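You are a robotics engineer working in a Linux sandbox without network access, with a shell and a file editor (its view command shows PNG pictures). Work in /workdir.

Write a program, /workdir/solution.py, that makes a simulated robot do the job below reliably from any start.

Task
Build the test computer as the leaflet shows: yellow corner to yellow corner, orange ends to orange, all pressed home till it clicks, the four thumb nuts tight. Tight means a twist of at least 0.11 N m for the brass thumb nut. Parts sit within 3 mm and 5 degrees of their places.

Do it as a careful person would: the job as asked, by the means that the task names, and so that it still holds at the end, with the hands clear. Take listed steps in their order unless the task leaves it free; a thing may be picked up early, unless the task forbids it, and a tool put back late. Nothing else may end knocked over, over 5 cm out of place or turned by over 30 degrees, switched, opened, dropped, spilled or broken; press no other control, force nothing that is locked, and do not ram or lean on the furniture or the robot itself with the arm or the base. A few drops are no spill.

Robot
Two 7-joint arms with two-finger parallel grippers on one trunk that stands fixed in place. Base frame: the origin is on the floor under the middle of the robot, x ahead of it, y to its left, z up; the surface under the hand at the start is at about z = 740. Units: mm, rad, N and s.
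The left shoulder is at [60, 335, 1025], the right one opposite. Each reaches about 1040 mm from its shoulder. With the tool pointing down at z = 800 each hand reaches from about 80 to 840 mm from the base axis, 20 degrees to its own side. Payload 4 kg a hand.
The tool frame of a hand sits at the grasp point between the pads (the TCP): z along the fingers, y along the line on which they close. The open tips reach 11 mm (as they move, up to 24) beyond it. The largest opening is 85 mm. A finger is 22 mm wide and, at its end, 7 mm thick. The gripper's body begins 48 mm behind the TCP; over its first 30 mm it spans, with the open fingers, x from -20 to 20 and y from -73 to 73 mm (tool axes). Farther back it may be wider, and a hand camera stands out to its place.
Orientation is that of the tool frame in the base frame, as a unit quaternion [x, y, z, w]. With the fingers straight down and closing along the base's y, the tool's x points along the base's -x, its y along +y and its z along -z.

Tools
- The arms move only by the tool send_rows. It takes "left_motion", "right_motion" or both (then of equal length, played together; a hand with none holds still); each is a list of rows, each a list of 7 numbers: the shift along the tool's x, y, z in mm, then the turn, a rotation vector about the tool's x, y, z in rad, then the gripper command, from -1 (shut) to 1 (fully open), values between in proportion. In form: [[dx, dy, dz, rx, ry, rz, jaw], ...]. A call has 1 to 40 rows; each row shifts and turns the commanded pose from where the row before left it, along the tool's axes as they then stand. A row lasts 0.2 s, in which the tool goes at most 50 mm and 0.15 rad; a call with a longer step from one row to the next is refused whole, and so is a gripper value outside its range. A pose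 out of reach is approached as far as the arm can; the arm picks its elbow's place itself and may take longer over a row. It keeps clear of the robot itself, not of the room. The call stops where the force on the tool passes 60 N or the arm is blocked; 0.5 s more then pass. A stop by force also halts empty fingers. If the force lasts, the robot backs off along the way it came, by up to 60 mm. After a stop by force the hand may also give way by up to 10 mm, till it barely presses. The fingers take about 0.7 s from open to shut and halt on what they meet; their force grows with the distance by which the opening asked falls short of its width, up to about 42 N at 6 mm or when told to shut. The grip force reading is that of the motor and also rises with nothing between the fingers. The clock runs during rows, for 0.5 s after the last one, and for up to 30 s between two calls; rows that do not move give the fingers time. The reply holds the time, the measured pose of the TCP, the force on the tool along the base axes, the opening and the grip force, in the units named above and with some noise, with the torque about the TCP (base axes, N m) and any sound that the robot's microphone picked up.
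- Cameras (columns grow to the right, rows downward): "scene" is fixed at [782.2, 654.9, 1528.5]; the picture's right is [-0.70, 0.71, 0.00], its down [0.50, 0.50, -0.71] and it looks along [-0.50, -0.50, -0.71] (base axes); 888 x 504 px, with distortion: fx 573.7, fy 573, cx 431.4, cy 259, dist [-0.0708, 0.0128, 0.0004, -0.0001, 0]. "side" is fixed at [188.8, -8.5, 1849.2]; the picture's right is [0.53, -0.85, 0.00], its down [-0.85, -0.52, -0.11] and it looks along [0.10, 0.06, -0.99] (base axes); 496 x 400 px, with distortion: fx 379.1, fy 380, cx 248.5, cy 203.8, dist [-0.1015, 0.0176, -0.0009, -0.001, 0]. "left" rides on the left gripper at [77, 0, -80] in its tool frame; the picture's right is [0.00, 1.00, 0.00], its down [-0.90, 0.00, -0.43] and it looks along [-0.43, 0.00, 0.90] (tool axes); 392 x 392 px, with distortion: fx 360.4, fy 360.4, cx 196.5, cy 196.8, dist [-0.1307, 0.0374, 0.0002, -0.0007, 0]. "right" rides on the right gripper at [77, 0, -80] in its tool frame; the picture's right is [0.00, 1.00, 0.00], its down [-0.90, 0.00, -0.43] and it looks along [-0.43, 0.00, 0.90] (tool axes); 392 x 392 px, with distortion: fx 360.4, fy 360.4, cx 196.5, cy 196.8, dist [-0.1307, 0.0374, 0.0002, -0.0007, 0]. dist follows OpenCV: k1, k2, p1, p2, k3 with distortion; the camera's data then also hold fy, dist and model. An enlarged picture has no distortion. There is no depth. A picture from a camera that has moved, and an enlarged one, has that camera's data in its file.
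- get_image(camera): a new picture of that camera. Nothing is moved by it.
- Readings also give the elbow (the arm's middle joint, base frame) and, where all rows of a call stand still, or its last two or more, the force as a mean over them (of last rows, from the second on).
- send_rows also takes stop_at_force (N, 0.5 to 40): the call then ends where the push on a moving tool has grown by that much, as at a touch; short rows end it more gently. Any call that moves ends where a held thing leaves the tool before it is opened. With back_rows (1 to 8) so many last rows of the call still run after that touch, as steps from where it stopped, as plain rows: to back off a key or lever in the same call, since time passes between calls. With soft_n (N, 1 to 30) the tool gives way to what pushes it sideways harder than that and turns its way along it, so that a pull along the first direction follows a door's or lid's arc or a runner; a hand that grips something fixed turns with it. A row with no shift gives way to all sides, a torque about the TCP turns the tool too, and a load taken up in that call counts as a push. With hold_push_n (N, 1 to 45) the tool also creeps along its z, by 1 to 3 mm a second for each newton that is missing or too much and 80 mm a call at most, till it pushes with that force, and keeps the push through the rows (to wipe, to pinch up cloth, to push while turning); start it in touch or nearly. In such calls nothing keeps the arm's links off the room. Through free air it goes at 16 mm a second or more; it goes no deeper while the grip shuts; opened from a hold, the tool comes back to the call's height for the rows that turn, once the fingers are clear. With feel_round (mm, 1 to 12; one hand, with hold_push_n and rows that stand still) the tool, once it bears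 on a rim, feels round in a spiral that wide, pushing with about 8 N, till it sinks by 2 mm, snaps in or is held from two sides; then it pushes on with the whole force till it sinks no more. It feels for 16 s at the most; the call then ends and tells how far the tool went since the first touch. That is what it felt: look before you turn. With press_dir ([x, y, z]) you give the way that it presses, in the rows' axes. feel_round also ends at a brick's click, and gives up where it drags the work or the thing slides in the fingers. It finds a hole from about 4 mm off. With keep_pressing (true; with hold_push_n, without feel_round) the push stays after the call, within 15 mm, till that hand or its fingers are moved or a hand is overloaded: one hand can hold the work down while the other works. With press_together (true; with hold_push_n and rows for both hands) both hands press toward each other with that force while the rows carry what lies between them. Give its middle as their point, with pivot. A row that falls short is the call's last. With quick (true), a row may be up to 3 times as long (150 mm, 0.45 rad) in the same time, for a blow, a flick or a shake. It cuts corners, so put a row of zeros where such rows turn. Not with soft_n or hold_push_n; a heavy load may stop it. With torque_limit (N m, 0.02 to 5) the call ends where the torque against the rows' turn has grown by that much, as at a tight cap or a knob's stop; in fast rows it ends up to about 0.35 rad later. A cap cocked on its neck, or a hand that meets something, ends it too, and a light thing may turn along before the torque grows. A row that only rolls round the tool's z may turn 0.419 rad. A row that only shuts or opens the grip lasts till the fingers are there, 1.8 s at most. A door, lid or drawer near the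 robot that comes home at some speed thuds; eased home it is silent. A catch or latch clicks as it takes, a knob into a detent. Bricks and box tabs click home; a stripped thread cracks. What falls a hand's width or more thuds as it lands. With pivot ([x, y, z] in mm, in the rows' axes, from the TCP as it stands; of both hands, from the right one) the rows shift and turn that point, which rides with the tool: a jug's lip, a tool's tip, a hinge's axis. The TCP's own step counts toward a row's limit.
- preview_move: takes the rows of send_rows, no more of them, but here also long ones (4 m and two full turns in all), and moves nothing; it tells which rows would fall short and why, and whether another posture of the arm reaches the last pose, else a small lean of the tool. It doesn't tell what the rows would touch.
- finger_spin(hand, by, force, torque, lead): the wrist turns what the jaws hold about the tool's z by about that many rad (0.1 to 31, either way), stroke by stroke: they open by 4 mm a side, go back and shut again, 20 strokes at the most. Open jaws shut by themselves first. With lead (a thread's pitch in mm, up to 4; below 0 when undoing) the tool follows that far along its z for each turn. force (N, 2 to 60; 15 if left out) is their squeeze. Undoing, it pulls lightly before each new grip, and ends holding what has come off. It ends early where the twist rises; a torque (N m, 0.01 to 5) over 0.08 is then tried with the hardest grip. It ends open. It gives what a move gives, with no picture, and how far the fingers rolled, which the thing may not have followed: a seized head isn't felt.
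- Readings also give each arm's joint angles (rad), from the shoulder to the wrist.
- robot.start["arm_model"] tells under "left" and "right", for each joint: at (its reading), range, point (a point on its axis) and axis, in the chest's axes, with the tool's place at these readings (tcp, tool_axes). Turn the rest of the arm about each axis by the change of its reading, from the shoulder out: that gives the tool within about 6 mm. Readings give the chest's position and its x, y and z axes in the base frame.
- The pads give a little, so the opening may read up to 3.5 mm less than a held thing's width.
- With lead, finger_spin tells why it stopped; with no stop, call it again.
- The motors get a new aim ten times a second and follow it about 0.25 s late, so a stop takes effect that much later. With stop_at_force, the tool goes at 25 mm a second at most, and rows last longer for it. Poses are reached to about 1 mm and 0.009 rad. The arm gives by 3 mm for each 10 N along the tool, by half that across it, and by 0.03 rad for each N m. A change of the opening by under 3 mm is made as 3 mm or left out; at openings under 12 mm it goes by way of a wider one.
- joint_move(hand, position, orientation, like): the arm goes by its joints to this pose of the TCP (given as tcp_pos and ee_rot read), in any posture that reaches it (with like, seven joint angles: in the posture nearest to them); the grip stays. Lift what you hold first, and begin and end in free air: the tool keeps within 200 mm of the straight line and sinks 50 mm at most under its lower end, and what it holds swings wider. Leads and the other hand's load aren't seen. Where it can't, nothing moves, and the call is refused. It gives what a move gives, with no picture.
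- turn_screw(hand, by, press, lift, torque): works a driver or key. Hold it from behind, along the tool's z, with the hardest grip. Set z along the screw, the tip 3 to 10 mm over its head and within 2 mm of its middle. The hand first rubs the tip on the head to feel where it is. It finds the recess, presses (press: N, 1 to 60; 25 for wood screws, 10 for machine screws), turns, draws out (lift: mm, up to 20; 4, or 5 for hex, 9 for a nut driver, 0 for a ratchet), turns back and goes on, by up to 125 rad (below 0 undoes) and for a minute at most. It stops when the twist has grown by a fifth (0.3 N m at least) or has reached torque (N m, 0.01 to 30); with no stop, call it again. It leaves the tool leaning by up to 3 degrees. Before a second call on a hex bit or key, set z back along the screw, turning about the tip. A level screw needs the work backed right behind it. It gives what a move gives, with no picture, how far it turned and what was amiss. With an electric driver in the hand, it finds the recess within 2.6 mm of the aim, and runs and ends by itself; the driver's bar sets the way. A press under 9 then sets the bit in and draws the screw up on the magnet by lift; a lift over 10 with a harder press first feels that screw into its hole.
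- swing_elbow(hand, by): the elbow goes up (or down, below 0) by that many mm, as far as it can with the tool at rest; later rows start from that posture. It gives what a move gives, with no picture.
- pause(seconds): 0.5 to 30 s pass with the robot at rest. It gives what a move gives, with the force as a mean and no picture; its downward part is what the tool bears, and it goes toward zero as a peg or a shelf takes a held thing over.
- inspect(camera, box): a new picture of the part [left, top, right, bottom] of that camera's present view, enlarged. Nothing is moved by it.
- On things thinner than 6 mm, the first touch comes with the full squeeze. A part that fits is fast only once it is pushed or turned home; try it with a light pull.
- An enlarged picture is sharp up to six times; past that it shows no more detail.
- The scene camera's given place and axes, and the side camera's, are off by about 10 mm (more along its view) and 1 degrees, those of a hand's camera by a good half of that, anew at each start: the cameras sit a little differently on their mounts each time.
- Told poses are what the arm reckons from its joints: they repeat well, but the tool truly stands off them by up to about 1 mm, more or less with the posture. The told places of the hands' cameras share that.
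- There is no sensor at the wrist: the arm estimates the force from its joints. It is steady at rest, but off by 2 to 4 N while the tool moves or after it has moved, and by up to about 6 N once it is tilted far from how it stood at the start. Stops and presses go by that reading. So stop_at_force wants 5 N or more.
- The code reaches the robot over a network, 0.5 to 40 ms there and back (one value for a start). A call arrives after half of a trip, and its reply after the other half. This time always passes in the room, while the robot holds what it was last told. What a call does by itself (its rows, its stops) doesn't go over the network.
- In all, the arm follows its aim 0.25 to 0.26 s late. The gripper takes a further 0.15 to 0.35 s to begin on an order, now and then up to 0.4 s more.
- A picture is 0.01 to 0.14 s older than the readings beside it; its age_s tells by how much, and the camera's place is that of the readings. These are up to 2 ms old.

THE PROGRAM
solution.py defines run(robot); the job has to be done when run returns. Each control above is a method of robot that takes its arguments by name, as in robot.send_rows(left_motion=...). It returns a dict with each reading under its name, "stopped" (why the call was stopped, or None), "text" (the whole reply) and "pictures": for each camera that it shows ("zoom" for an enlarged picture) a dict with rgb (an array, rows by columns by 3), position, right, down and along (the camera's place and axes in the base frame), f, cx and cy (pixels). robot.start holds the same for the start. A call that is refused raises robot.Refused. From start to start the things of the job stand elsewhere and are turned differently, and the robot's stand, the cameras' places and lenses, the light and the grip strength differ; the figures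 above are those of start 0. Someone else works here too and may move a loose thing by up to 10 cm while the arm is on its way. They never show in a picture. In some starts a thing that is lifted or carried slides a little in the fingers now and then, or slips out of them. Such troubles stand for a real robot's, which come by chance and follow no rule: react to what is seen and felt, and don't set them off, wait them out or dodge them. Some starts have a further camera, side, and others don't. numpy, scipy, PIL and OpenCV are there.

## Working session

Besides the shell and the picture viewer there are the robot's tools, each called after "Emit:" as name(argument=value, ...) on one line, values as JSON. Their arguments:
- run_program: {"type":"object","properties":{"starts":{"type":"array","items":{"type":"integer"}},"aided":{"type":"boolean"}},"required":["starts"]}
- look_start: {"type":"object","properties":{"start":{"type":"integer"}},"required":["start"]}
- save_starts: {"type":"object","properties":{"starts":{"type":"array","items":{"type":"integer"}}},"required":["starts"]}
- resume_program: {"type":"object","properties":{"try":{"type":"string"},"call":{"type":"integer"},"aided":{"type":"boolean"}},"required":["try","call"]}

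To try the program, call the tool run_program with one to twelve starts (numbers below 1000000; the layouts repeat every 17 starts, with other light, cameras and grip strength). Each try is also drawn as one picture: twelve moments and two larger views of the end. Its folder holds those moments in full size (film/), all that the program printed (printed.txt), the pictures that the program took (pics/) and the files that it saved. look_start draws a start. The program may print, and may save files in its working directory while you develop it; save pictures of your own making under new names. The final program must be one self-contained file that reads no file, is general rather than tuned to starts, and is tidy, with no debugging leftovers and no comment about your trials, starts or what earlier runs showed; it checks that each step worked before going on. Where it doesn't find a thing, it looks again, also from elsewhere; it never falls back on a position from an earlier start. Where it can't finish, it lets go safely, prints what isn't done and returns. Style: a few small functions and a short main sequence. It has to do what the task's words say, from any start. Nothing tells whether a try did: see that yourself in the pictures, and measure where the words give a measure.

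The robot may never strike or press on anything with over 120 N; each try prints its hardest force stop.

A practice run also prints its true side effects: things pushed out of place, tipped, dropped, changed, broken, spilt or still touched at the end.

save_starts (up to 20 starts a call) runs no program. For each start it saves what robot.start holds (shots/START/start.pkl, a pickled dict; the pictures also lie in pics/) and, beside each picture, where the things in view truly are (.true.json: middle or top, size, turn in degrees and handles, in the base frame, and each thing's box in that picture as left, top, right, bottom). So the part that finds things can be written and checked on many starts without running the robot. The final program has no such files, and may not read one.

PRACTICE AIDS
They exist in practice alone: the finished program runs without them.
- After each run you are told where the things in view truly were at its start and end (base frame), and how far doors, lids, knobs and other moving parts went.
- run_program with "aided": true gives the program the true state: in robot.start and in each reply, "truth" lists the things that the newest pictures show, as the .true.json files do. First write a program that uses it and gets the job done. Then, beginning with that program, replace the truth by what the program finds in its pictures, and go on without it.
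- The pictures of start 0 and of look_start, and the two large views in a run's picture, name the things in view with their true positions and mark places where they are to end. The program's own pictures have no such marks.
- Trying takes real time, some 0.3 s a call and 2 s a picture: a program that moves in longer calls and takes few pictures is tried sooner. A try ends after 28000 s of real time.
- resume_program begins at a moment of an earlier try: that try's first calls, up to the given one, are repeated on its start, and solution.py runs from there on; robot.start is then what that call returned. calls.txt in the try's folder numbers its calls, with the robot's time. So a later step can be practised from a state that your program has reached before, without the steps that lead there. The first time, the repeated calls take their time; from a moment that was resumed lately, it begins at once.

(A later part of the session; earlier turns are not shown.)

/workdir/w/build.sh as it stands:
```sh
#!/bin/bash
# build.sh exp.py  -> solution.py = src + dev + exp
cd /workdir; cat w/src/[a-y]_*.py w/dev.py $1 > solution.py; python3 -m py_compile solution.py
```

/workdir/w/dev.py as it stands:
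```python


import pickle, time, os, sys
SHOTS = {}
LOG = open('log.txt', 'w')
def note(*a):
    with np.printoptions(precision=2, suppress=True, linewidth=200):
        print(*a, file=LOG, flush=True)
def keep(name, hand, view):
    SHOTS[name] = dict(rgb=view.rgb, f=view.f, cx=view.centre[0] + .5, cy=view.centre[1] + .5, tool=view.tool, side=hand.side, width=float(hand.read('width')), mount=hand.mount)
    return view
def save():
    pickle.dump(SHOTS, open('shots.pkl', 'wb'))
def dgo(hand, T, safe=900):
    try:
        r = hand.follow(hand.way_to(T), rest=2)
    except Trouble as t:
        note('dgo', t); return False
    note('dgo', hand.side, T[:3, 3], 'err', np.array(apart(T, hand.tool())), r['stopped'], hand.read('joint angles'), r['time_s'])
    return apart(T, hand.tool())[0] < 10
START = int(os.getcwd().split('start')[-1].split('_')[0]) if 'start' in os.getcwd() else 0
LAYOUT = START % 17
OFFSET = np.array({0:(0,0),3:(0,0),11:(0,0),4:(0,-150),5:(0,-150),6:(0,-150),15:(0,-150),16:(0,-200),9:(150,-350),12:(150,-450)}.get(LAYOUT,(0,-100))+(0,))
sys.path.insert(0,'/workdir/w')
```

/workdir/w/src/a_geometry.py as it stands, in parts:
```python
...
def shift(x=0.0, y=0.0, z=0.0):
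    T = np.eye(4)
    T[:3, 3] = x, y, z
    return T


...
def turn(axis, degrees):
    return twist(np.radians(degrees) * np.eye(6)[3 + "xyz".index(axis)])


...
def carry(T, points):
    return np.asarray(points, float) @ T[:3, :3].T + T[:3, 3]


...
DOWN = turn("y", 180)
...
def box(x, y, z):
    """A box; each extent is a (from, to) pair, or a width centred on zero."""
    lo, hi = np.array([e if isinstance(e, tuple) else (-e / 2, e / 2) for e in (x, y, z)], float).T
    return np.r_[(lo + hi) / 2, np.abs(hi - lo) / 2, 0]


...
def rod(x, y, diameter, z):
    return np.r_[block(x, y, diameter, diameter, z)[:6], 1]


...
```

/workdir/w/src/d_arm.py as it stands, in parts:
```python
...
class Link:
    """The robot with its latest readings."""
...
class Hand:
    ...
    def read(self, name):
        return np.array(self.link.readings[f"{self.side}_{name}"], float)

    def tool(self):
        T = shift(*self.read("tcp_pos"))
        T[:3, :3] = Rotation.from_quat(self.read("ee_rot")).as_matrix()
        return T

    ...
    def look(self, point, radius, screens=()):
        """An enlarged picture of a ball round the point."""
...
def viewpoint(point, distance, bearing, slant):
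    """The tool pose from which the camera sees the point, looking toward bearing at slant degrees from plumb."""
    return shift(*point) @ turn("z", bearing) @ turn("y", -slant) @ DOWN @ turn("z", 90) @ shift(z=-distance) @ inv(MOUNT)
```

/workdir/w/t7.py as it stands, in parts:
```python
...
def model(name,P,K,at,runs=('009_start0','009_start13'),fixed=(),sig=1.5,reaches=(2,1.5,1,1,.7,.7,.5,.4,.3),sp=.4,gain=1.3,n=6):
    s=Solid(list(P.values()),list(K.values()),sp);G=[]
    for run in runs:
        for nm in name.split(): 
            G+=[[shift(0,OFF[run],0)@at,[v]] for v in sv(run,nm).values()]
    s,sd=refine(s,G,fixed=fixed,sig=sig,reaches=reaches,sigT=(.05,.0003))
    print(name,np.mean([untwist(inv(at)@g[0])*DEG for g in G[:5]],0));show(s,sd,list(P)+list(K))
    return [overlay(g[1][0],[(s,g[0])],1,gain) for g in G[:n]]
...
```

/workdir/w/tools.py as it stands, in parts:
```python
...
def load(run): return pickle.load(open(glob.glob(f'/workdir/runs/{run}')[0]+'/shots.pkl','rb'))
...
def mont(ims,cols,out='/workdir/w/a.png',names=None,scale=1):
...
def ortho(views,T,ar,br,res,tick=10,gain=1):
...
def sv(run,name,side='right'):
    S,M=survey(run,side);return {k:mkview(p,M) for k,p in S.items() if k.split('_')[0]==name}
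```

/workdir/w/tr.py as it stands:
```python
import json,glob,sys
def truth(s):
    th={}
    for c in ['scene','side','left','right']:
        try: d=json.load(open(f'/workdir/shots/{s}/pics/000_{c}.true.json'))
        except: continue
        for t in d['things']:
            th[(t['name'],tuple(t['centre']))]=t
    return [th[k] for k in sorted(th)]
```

View /workdir/w/a.png

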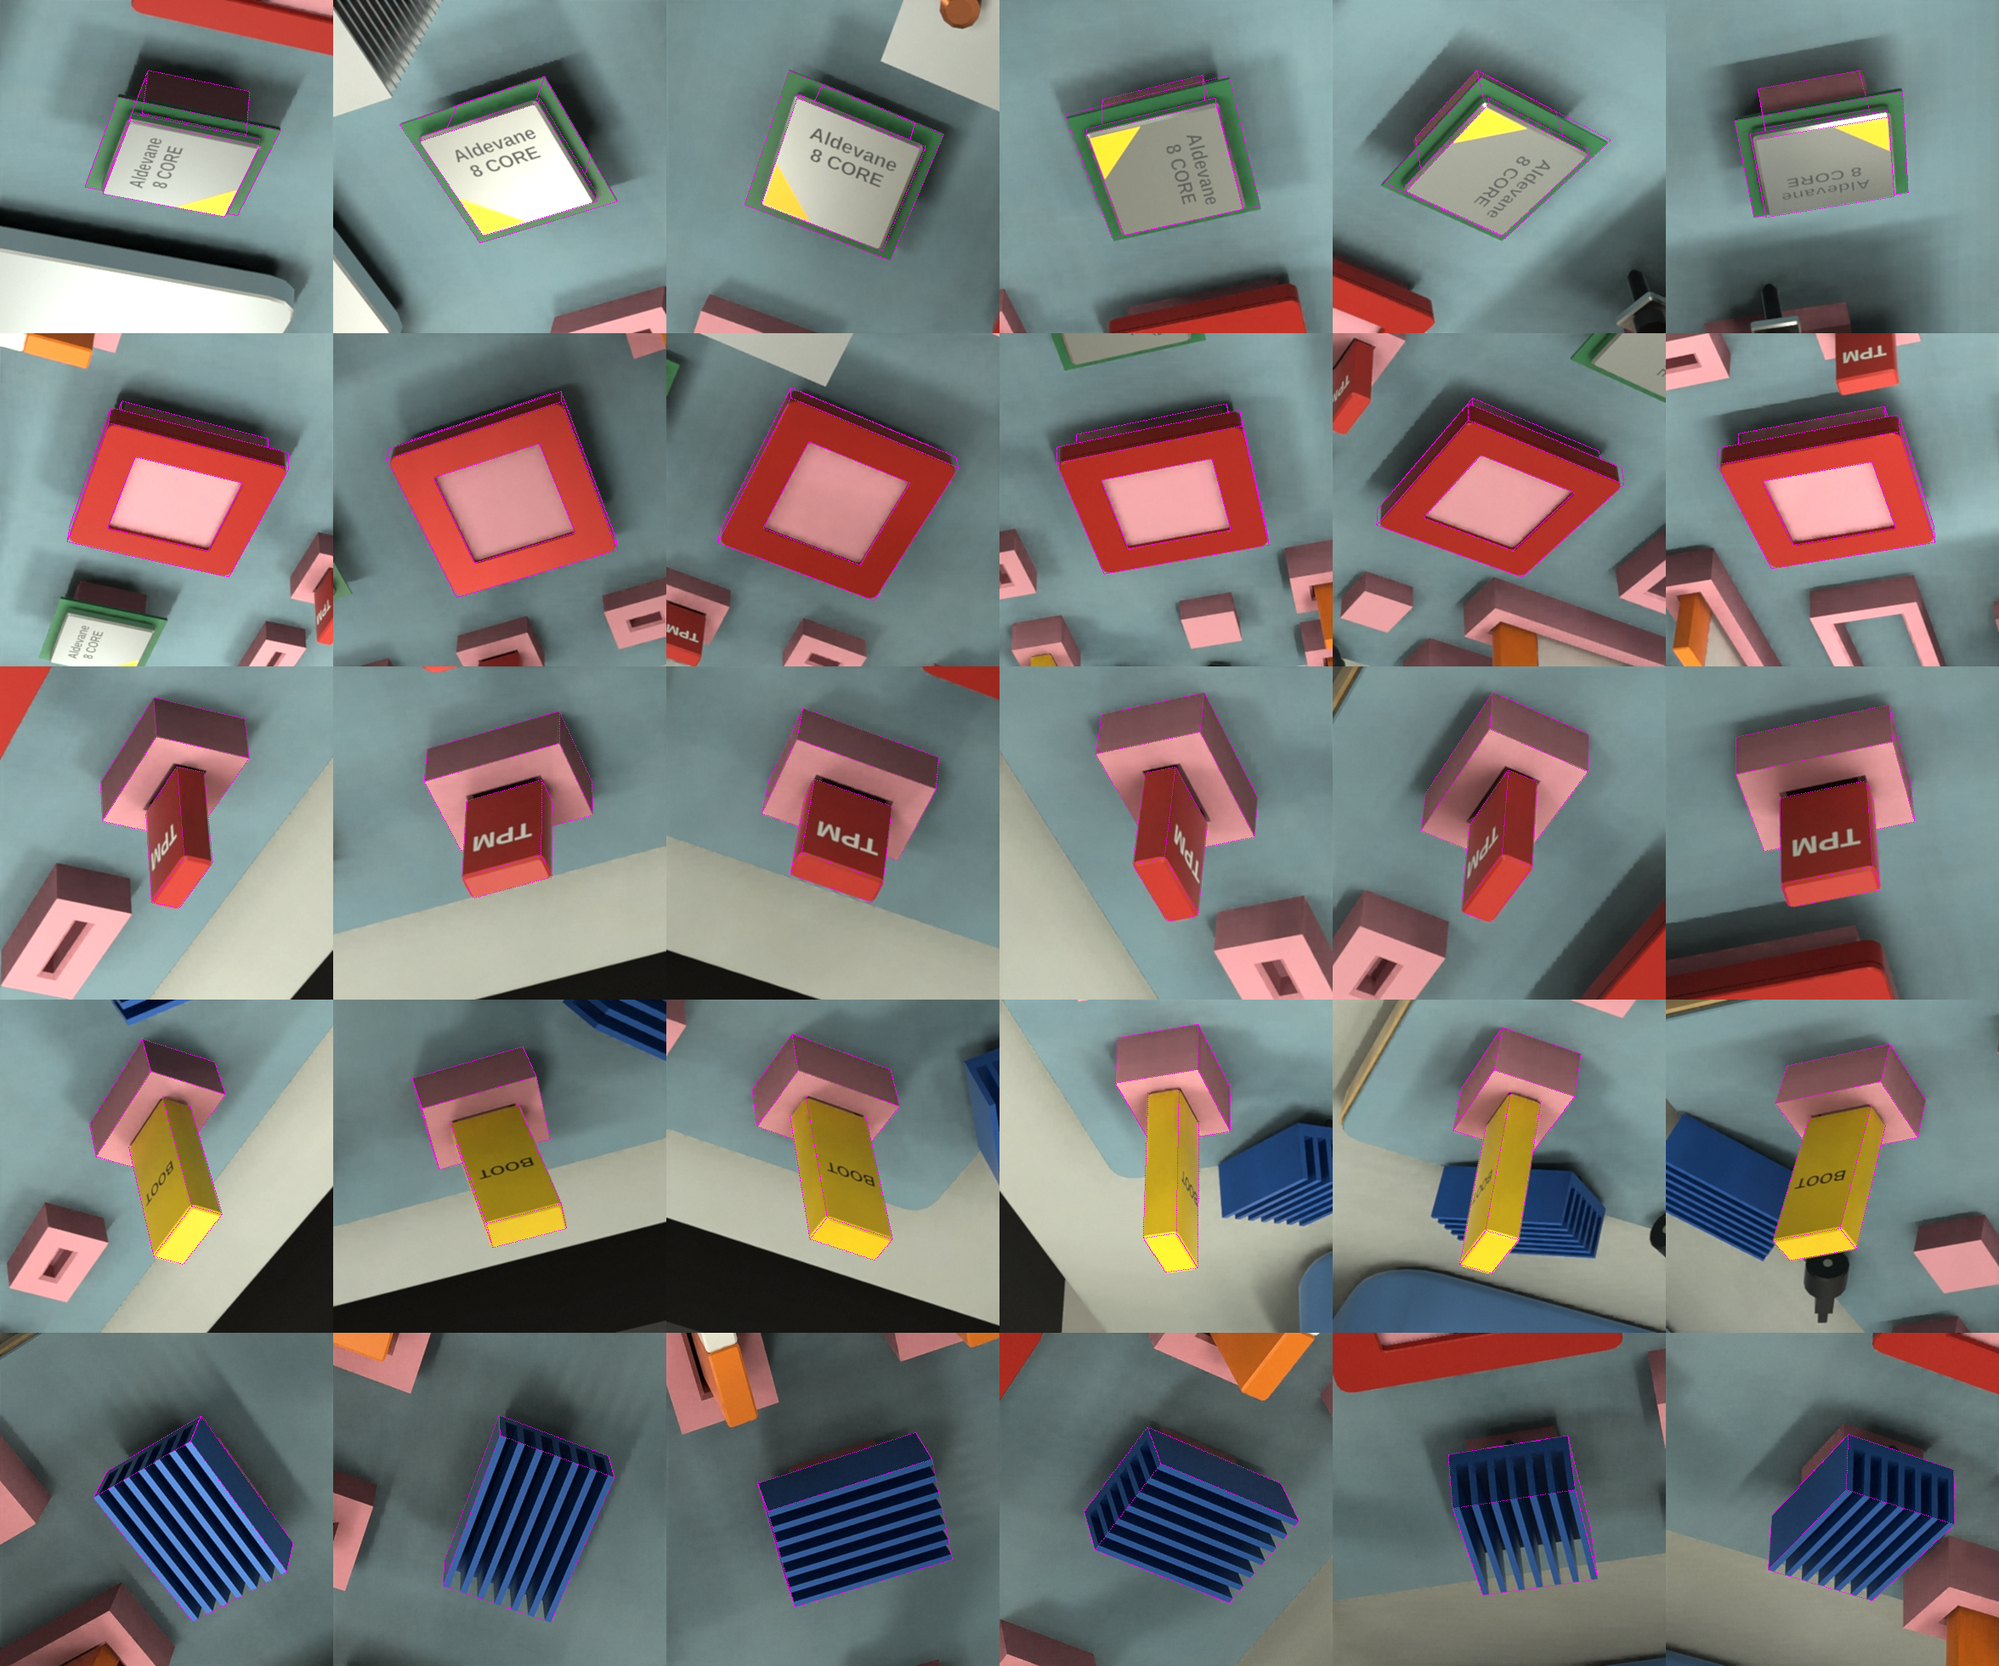

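```bash
cd /workdir; cat > w/t8.py <<'E'
exec(open('/workdir/w/t7.py').read().split("if __name__")[0])
def plane(axis,c):
    T=np.eye(4)
    if axis=='x': T[:3,0]=(0,1,0);T[:3,1]=(0,0,-1);T[:3,2]=(-1,0,0)
    if axis=='y': T[:3,0]=(1,0,0);T[:3,1]=(0,0,-1);T[:3,2]=(0,1,0)
    T[:3,3]=c;return T
V=sv('009_start0','towercooler');c=np.array((453,-110,753))
def o(k,axis,d,g=1.8): return ortho([V[k]],plane(axis,c+d),(-65,65),(-120,10),.2,10,g)
ims=[o('towercooler_110_48_0','y',(0,-20,0)),o('towercooler_110_48_0','y',(0,-6,0),2.5),o('towercooler_255_48_0','y',(0,49.5,0),2.5),o('towercooler_345_48_0','x',(-43,0,0),2.5),o('towercooler_345_48_0','x',(-40,0,0),2.5),
 ortho([V['towercooler_205_15_0']],shift(*c+(0,0,104)),(-65,65),(-65,65),.2,10,1)]
mont(ims,3)
E
python3 w/t8.py
```

```text
(no output)
```

View /workdir/w/a.png

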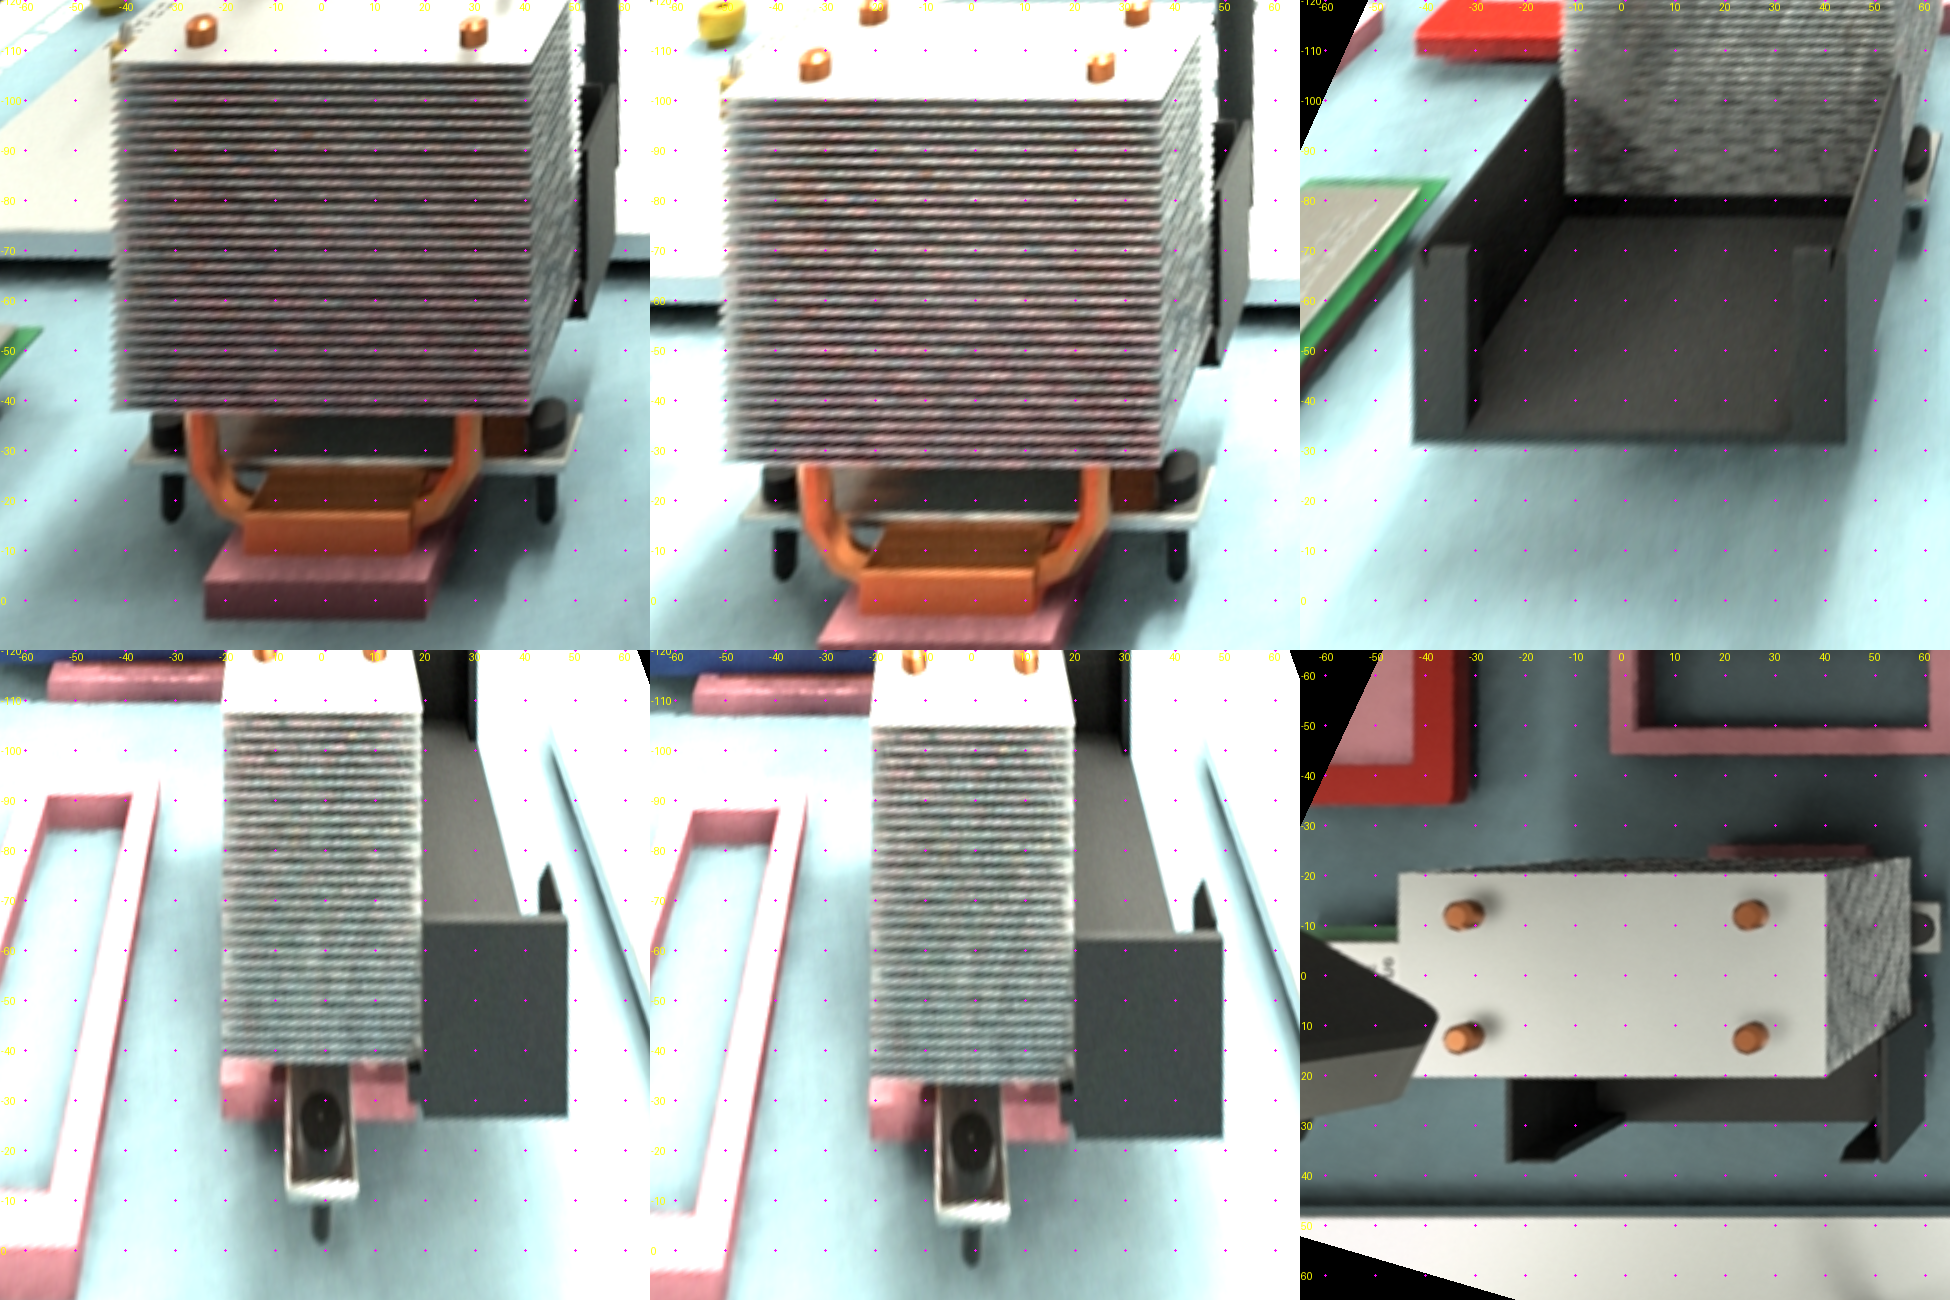

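```bash
cd /workdir; cat > w/t8.py <<'E'
exec(open('/workdir/w/t7.py').read().split("if __name__")[0])
ims=[]
ims+=model('towercooler',dict(fin=box(84,40,(37,106.5)),**{f'p{i}':rod(a,b,6,(106.5,110)) for i,(a,b) in enumerate(itertools.product((-28,28),(-12,12)))},
  floor=box(87,(20,48.5),(29,31)),w1=box((-43.5,-41),(20,48.5),(29,68)),w2=box((41,43.5),(20,48.5),(29,68)),l1=box((-43.5,-33),(46,48.5),(29,68)),l2=box((33,43.5),(46,48.5),(29,68)),
  bar=box(92,14,(16,18)),pin1=rod(-40,0,4.5,(1,16)),pin2=rod(40,0,4.5,(1,16)),h1=rod(-40,0,9,(18,24)),h2=rod(40,0,9,(18,24)),cu=box(34,34,(5,13)),hold=box(44,44,(-2,5))),{},shift(453,-110,753),sp=.8,gain=1.8,n=8,sig=1)
ims+=model('coolerfan',dict(f=box(80,25,(751,831)),tab=box(34,20,(831,834)),h=box(94,38,(751,761))),{},shift(453,-178,0),runs=('009_start13',),sp=.8,n=4)
ims+=model('memA memB',dict(b=box((-52,66.5),6,(757,786)),o=box((-66.5,-52),6,(757,786)),h=box(146,18,(751,763))),{},shift(443,-236,0),sp=.6,n=0)
ims+=model('videocard',dict(pcb=box((-9.5,-8),(-66,84.5),(760,815)),sh=box((-8,7),(-48,80),(762,815)),br=box((-10,9),(-67,-66),(760,828.5)),tab=box((-10,10),(-84.5,-66),(827.5,828.5)),h=box((-18,2),(-25,70),(751,760))),dict(o=rod(0,-77,5,(828.5,828.5))),shift(555,-181,0),sp=1,n=8,reaches=(.3,),sig=.01)
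mont(ims,5)
E
python3 w/t8.py
```

```text
towercooler [-0.2  -0.27 -0.05  0.04 -0.02 -0.  ]
 0 fin      box c(-0.18, -0.24) size(83.96, 40.27) z(37.53, 107.87) sd 0.04
 1 p0       rod c(-28.17, -12.20) size(5.87, 5.87) z(108.16, 109.44) sd 0.11
 2 p1       rod c(-28.19, 11.78) size(5.88, 5.88) z(108.19, 109.40) sd 0.11
 3 p2       rod c(27.74, -12.23) size(5.91, 5.91) z(108.13, 109.38) sd 0.11
 4 p3       rod c(27.75, 11.81) size(5.92, 5.92) z(108.15, 109.35) sd 0.11
 5 floor    box c(-0.26, 33.80) size(88.28, 30.74) z(29.65, 29.67) sd 0.08
 6 w1       box c(-42.87, 34.22) size(2.38, 28.97) z(29.05, 67.68) sd 0.10
 7 w2       box c(42.79, 34.03) size(1.93, 29.14) z(29.44, 68.10) sd 0.19
 8 l1       box c(-38.62, 47.28) size(10.73, 2.54) z(28.90, 67.92) sd 0.19
 9 l2       box c(37.76, 48.26) size(12.15, 0.31) z(28.58, 68.08) sd 0.27
10 bar      box c(-0.38, -0.48) size(91.44, 13.35) z(16.78, 18.98) sd 0.11
11 pin1     rod c(-40.35, -0.24) size(3.68, 3.68) z(1.19, 16.00) sd 0.74
12 pin2     rod c(39.44, 0.10) size(4.57, 4.57) z(1.11, 16.00) sd 0.76
13 h1       rod c(-40.24, -0.14) size(8.38, 8.38) z(18.00, 23.22) sd 0.72
14 h2       rod c(39.80, -0.12) size(8.71, 8.71) z(18.00, 22.93) sd 0.72
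15 cu       box c(0.14, 0.38) size(35.68, 33.13) z(5.00, 13.00) sd 0.72
16 hold     box c(-0.22, -0.25) size(44.30, 44.01) z(-1.75, 5.87) sd 0.23
coolerfan [   0.   -100.      0.02   -0.01    0.01   -0.  ]
 0 f        box c(-0.03, 0.27) size(79.14, 25.09) z(751.00, 830.38) sd 1.06
 1 tab      box c(0.09, -0.28) size(32.30, 19.93) z(832.17, 833.54) sd 0.11
 2 h        box c(0.05, 0.23) size(95.04, 40.52) z(751.02, 762.72) sd 0.13
memA memB [-0.02 -0.01  0.01  0.02 -0.03 -0.  ]
 0 b        box c(7.83, -0.73) size(116.07, 6.18) z(757.00, 785.91) sd 1.06
 1 o        box c(-58.46, -0.59) size(16.54, 6.02) z(757.00, 786.10) sd 1.06
 2 h        box c(-0.49, 0.20) size(148.26, 19.79) z(750.99, 764.89) sd 0.06
videocard [-0.   -0.    0.    0.   -0.01  0.  ]
 0 pcb      box c(-8.75, 9.25) size(1.50, 150.50) z(760.00, 815.00) sd 0.01
 1 sh       box c(-0.50, 16.00) size(15.00, 128.00) z(762.00, 815.00) sd 0.01
 2 br       box c(-0.50, -66.50) size(19.00, 1.00) z(760.00, 828.50) sd 0.01
 3 tab      box c(-0.00, -75.25) size(20.00, 18.50) z(827.50, 828.50) sd 0.01
 4 h        box c(-8.00, 22.50) size(20.00, 95.00) z(751.00, 760.00) sd 0.01
 5 o        rod c(-0.00, -77.00) size(5.00, 5.00) z(828.50, 828.50) sd 0.01
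```

View /workdir/w/a.png

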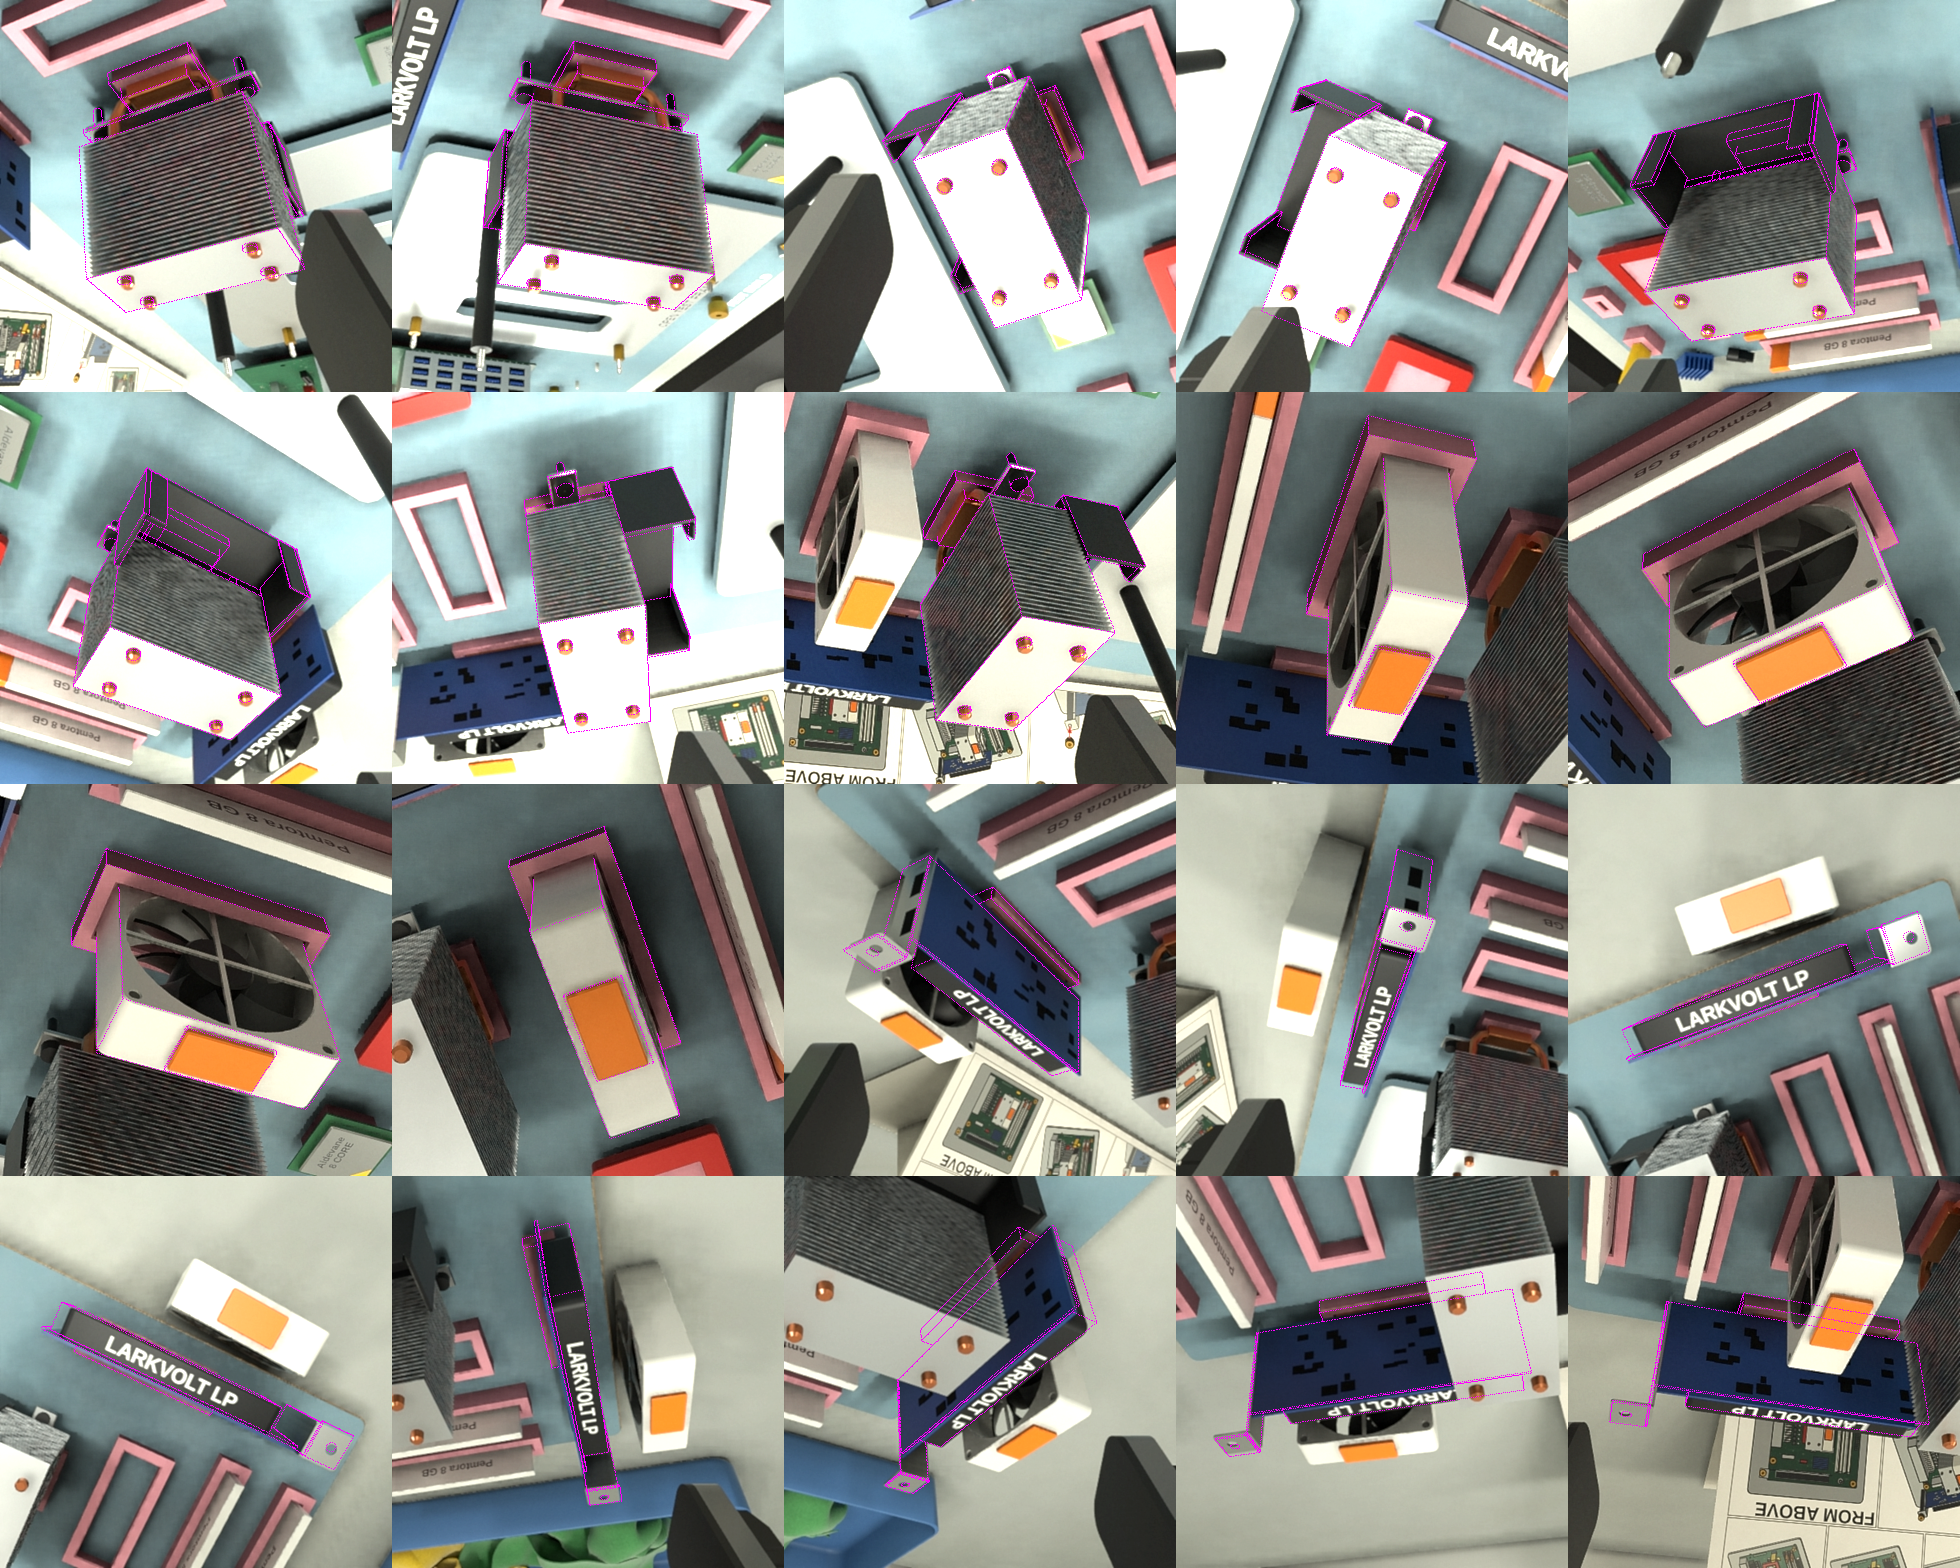

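```bash
cd /workdir
python3 -c "
import sys; sys.path.insert(0,'w')
from tr import truth
for s in range(17):
  print(s,' | '.join('%s %s y%d t%d'%(t['name'].split()[0][:4] if 'nut' not in t['name'] else 'nut',[int(c) for c in t['centre']],t['yaw'],t['tilt']) for t in truth(s) if (t['tilt']>4 or t['yaw']!=-90) and not ('nut' in t['name'] and t['tilt']==0)))
"
cat > w/e3.py <<'E'
def run(robot):
    from tr import truth
    link=Link(robot); L,R=Hand(link,'left'),Hand(link,'right')
    for s in (-1,1): keep(f'fingright_85_{s}',R,R.look(carry(R.tool(),(4,s*45,-6)),26))
    dgo(L, shift(450,480,1080)@turn('z',90)@DOWN)
    c=np.array((450,-190,770))+OFFSET
    for b,s in ((20,0),(15,45),(100,35),(200,10),(270,45),(330,45)):
        if dgo(R,viewpoint(c,400,b,s)): keep(f'all_{b}_{s}_0',R,R.look(c,190))
    save()
E
w/build.sh w/e3.py
```

```text
0 beep [338, -299, 757] y58 t90 | chip [290, -301, 757] y-140 t15 | cool [596, -191, 781] y178 t0 | wire [249, 22, 755] y-122 t90
1 beep [230, -220, 751] y147 t124 | nut [217, 295, 748] y90 t90 | towe [517, -197, 792] y177 t36 | wire [260, -126, 755] y142 t90
2 beep [221, -261, 746] y0 t90 | chip [338, -382, 761] y137 t16 | towe [445, -201, 785] y-91 t90 | wire [239, -166, 755] y-157 t90
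3 beep [262, -179, 757] y-97 t90 | nut [217, 65, 748] y93 t90 | chip [338, -308, 755] y-76 t32 | wire [229, -233, 751] y1 t90
4 chip [307, -407, 761] y-114 t21 | smal [596, -364, 759] y-117 t83 | wire [247, -258, 755] y26 t90
5 beep [228, -118, 746] y-98 t90 | nut [223, 222, 748] y86 t90 | chip [264, -472, 751] y-150 t32 | wire [244, -334, 755] y9 t90
6 beep [256, -445, 757] y13 t90 | nut [213, 51, 748] y91 t90 | chip [256, -126, 760] y-52 t0 | wire [228, -393, 751] y-7 t93
7 beep [224, -302, 752] y177 t180 | chip [304, -356, 760] y-108 t0 | wire [226, -142, 751] y117 t70
8 beep [239, -333, 757] y-33 t90 | nut [397, 425, 748] y-28 t58 | wire [234, -89, 754] y-42 t107
9 beep [445, -608, 757] y-38 t90 | chip [383, -659, 754] y-135 t24 | wire [384, -492, 754] y-59 t112
10 beep [269, -131, 757] y39 t90 | chip [304, -397, 760] y176 t0 | wire [354, -415, 751] y-91 t90
11 beep [295, -227, 757] y-65 t90 | chip [267, -290, 760] y-2 t0 | wire [229, -161, 752] y41 t75
12 beep [397, -769, 752] y-74 t180 | chip [461, -764, 754] y-112 t25 | wire [384, -497, 754] y-59 t112
13 beep [257, -422, 745] y-91 t71 | wire [226, -408, 752] y-122 t106
14 beep [229, -108, 746] y-100 t90 | wire [253, -145, 755] y117 t90
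15 beep [373, -489, 746] y111 t90 | chip [324, -457, 756] y94 t39 | towe [452, -241, 785] y-108 t90 | wire [231, -248, 752] y28 t79
16 beep [249, -487, 757] y-40 t90 | nut [210, 212, 748] y91 t90 | chip [226, -380, 751] y-97 t31 | wire [219, -296, 744] y89 t90
```

Emit:
run_program(starts=[1,2,4,15])

```text
start 1: the program ran to its end; ended at 28 s after 14 calls; force stops 0; side effects: none; picture: runs/010_start1/film.png
truly, at the start (base frame, mm): green mainboard middle [458.0, 285.0, 782.0], turned -90.0 degrees; processor middle [340.0, -190.0, 767.0], turned -90.0 degrees; brass thumb nut middle [318.0, 377.0, 758.0], turned 158.0 degrees; brass thumb nut middle [280.0, 293.0, 758.0], turned -161.0 degrees; brass thumb nut middle [217.0, 295.0, 748.0], turned 90.0 degrees; brass thumb nut middle [252.0, 201.0, 758.0], turned -69.0 degrees; socket frame middle [336.0, -272.0, 764.0], turned -90.0 degrees; chipset heat sink middle [336.0, -355.0, 765.0], turned -90.0 degrees; wireless module middle [260.0, -126.0, 755.0], turned 142.0 degrees; security module middle [270.0, -245.0, 769.0], turned -90.0 degrees; beeper module middle [230.0, -220.0, 751.0], turned 147.0 degrees; boot stick middle [270.0, -355.0, 778.0], turned -90.0 degrees; white memory module middle [443.0, -336.0, 769.0], turned -90.0 degrees; white memory module middle [443.0, -384.0, 769.0], turned -90.0 degrees; tower cooler middle [517.0, -197.0, 792.0], turned 177.0 degrees; cooler fan middle [453.0, -278.0, 792.0], turned -90.0 degrees
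truly, at the end (base frame, mm): green mainboard middle [458.0, 285.0, 782.0], turned -90.0 degrees; processor middle [340.0, -190.0, 767.0], turned -90.0 degrees; brass thumb nut middle [318.0, 377.0, 758.0], turned 158.0 degrees; brass thumb nut middle [280.0, 293.0, 758.0], turned -161.0 degrees; brass thumb nut middle [217.0, 295.0, 748.0], turned 90.0 degrees; brass thumb nut middle [252.0, 201.0, 758.0], turned -69.0 degrees; socket frame middle [336.0, -272.0, 764.0], turned -90.0 degrees; chipset heat sink middle [336.0, -355.0, 765.0], turned -90.0 degrees; wireless module middle [260.0, -126.0, 755.0], turned 142.0 degrees; security module middle [270.0, -245.0, 769.0], turned -90.0 degrees; beeper module middle [230.0, -220.0, 751.0], turned 147.0 degrees; boot stick middle [270.0, -355.0, 778.0], turned -90.0 degrees; white memory module middle [443.0, -336.0, 769.0], turned -90.0 degrees; white memory module middle [443.0, -384.0, 769.0], turned -90.0 degrees; tower cooler middle [517.0, -197.0, 792.0], turned 177.0 degrees; cooler fan middle [453.0, -278.0, 792.0], turned -90.0 degrees

start 2: the program ran to its end; ended at 19 s after 13 calls; force stops 0; side effects: none; picture: runs/010_start2/film.png
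truly, at the start (base frame, mm): green mainboard middle [458.0, 285.0, 782.0], turned -90.0 degrees; processor middle [340.0, -190.0, 767.0], turned -90.0 degrees; brass thumb nut middle [261.0, 256.0, 758.0], turned -29.0 degrees; brass thumb nut middle [329.0, 339.0, 758.0], turned -132.0 degrees; brass thumb nut middle [339.0, 271.0, 758.0], turned -52.0 degrees; brass thumb nut middle [313.0, 231.0, 758.0], turned -104.0 degrees; socket frame middle [336.0, -272.0, 764.0], turned -90.0 degrees; chipset heat sink middle [338.0, -382.0, 761.0], turned 137.0 degrees; wireless module middle [239.0, -166.0, 755.0], turned -157.0 degrees; security module middle [270.0, -245.0, 769.0], turned -90.0 degrees; beeper module middle [221.0, -261.0, 746.0], turned 0.0 degrees; boot stick middle [270.0, -355.0, 778.0], turned -90.0 degrees; white memory module middle [443.0, -336.0, 769.0], turned -90.0 degrees; white memory module middle [443.0, -384.0, 769.0], turned -90.0 degrees; tower cooler middle [445.0, -201.0, 785.0], turned -91.0 degrees; cooler fan middle [453.0, -278.0, 792.0], turned -90.0 degrees
truly, at the end (base frame, mm): green mainboard middle [458.0, 285.0, 782.0], turned -90.0 degrees; processor middle [340.0, -190.0, 767.0], turned -90.0 degrees; brass thumb nut middle [261.0, 256.0, 758.0], turned -29.0 degrees; brass thumb nut middle [329.0, 339.0, 758.0], turned -132.0 degrees; brass thumb nut middle [339.0, 271.0, 758.0], turned -52.0 degrees; brass thumb nut middle [313.0, 231.0, 758.0], turned -104.0 degrees; socket frame middle [336.0, -272.0, 764.0], turned -90.0 degrees; chipset heat sink middle [338.0, -382.0, 761.0], turned 137.0 degrees; wireless module middle [239.0, -166.0, 755.0], turned -157.0 degrees; security module middle [270.0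, -245.0, 769.0], turned -90.0 degrees; beeper module middle [221.0, -261.0, 746.0], turned 0.0 degrees; boot stick middle [270.0, -355.0, 778.0], turned -90.0 degrees; white memory module middle [443.0, -336.0, 769.0], turned -90.0 degrees; white memory module middle [443.0, -384.0, 769.0], turned -90.0 degrees; tower cooler middle [445.0, -201.0, 785.0], turned -91.0 degrees; cooler fan middle [453.0, -278.0, 792.0], turned -90.0 degrees

start 4: the program ran to its end; ended at 19 s after 13 calls; force stops 0; side effects: none; picture: runs/010_start4/film.png
truly, at the start (base frame, mm): green mainboard middle [458.0, 235.0, 782.0], turned -90.0 degrees; processor middle [340.0, -240.0, 767.0], turned -90.0 degrees; brass thumb nut middle [229.0, 271.0, 747.0], turned -26.0 degrees; brass thumb nut middle [267.0, 240.0, 758.0], turned 163.0 degrees; brass thumb nut middle [328.0, 244.0, 758.0], turned -15.0 degrees; brass thumb nut middle [255.0, 142.0, 758.0], turned 139.0 degrees; socket frame middle [336.0, -322.0, 764.0], turned -90.0 degrees; chipset heat sink middle [307.0, -407.0, 761.0], turned -114.0 degrees; wireless module middle [247.0, -258.0, 755.0], turned 26.0 degrees; security module middle [270.0, -295.0, 769.0], turned -90.0 degrees; boot stick middle [270.0, -405.0, 778.0], turned -90.0 degrees; white memory module middle [443.0, -386.0, 769.0], turned -90.0 degrees; white memory module middle [443.0, -434.0, 769.0], turned -90.0 degrees; tower cooler middle [453.0, -245.0, 808.0], turned -90.0 degrees; cooler fan middle [453.0, -328.0, 792.0], turned -90.0 degrees; small video card middle [596.0, -364.0, 759.0], turned -117.0 degrees
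truly, at the end (base frame, mm): green mainboard middle [458.0, 235.0, 782.0], turned -90.0 degrees; processor middle [340.0, -240.0, 767.0], turned -90.0 degrees; brass thumb nut middle [229.0, 271.0, 747.0], turned -26.0 degrees; brass thumb nut middle [267.0, 240.0, 758.0], turned 163.0 degrees; brass thumb nut middle [328.0, 244.0, 758.0], turned -15.0 degrees; brass thumb nut middle [255.0, 142.0, 758.0], turned 139.0 degrees; socket frame middle [336.0, -322.0, 764.0], turned -90.0 degrees; chipset heat sink middle [307.0, -407.0, 761.0], turned -114.0 degrees; wireless module middle [247.0, -258.0, 755.0], turned 26.0 degrees; security module middle [270.0, -295.0, 769.0], turned -90.0 degrees; beeper module middle [292.0, -201.0, 757.0], turned 91.0 degrees; boot stick middle [270.0, -405.0, 778.0], turned -90.0 degrees; white memory module middle [443.0, -386.0, 769.0], turned -90.0 degrees; white memory module middle [443.0, -434.0, 769.0], turned -90.0 degrees; tower cooler middle [453.0, -245.0, 808.0], turned -90.0 degrees; cooler fan middle [453.0, -328.0, 792.0], turned -90.0 degrees

start 15: the program ran to its end; ended at 19 s after 13 calls; force stops 0; side effects: none; picture: runs/010_start15/film.png
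truly, at the start (base frame, mm): green mainboard middle [458.0, 235.0, 782.0], turned -90.0 degrees; processor middle [340.0, -240.0, 767.0], turned -90.0 degrees; brass thumb nut middle [241.0, 202.0, 758.0], turned -144.0 degrees; brass thumb nut middle [289.0, 294.0, 758.0], turned 38.0 degrees; brass thumb nut middle [333.0, 272.0, 758.0], turned 108.0 degrees; brass thumb nut middle [240.0, 52.0, 758.0], turned 30.0 degrees; socket frame middle [336.0, -322.0, 764.0], turned -90.0 degrees; chipset heat sink middle [324.0, -457.0, 756.0], turned 94.0 degrees; wireless module middle [231.0, -248.0, 752.0], turned 28.0 degrees; security module middle [270.0, -295.0, 769.0], turned -90.0 degrees; beeper module middle [373.0, -489.0, 746.0], turned 111.0 degrees; boot stick middle [270.0, -405.0, 778.0], turned -90.0 degrees; white memory module middle [443.0, -386.0, 769.0], turned -90.0 degrees; white memory module middle [443.0, -434.0, 769.0], turned -90.0 degrees; tower cooler middle [452.0, -241.0, 785.0], turned -108.0 degrees; cooler fan middle [453.0, -328.0, 792.0], turned -90.0 degrees
truly, at the end (base frame, mm): green mainboard middle [458.0, 235.0, 782.0], turned -90.0 degrees; processor middle [340.0, -240.0, 767.0], turned -90.0 degrees; brass thumb nut middle [241.0, 202.0, 758.0], turned -144.0 degrees; brass thumb nut middle [289.0, 294.0, 758.0], turned 38.0 degrees; brass thumb nut middle [333.0, 272.0, 758.0], turned 108.0 degrees; brass thumb nut middle [240.0, 52.0, 758.0], turned 30.0 degrees; socket frame middle [336.0, -322.0, 764.0], turned -90.0 degrees; chipset heat sink middle [324.0, -457.0, 756.0], turned 94.0 degrees; wireless module middle [231.0, -248.0, 752.0], turned 28.0 degrees; security module middle [270.0, -295.0, 769.0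], turned -90.0 degrees; beeper module middle [373.0, -489.0, 746.0], turned 111.0 degrees; boot stick middle [270.0, -405.0, 778.0], turned -90.0 degrees; white memory module middle [443.0, -386.0, 769.0], turned -90.0 degrees; white memory module middle [443.0, -434.0, 769.0], turned -90.0 degrees; tower cooler middle [452.0, -241.0, 785.0], turned -108.0 degrees; cooler fan middle [453.0, -328.0, 792.0], turned -90.0 degrees
```

```bash
cd /workdir; cat > w/t4.py <<'E'
exec(open('/workdir/w/tools.py').read())
ims=[];ns=[]
for s in (1,2,4,15):
    S=load(f'010_start{s}');ks=[k for k in S if k.startswith('all')][-5:]
    ims+=[S[k]['rgb'] for k in ks];ns+=[f'{s} {k}' for k in ks]
mont(ims,5,names=ns)
E
python3 w/t4.py; grep -h dgo runs/010_start1/log.txt
```

```text
dgo left [ 450.  480. 1080.] err [0.82 0.32] None [-0.59  0.27 -0.3   1.45  0.08  1.44  1.87] 3.4
dgo out of the right arm's reach
dgo right [ 272.74 -337.5  1003.22] err [0.33 0.14] None [-1.02 -0.48 -0.36  2.36 -0.5   1.08 -1.99] 14.2
dgo right [ 474.35 -428.09 1031.54] err [0.52 0.23] None [-0.65  0.39 -0.46  1.47  0.01  1.38 -1.18] 17.5
dgo right [ 465.56 -284.34 1066.3 ] err [0.83 0.34] None [-0.75  0.12 -0.88  1.75  0.04  1.05  0.22] 21.1
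dgo right [ 450.   -106.49 1003.22] err [0.64 0.44] None [ 0.22  0.68 -0.9   1.33  0.67  1.68  0.46] 24.2
dgo right [ 291.07 -198.24 1003.22] err [0.86 0.18] None [-0.76  0.3  -1.93  2.15  0.67  1.24  1.16] 27.5
```

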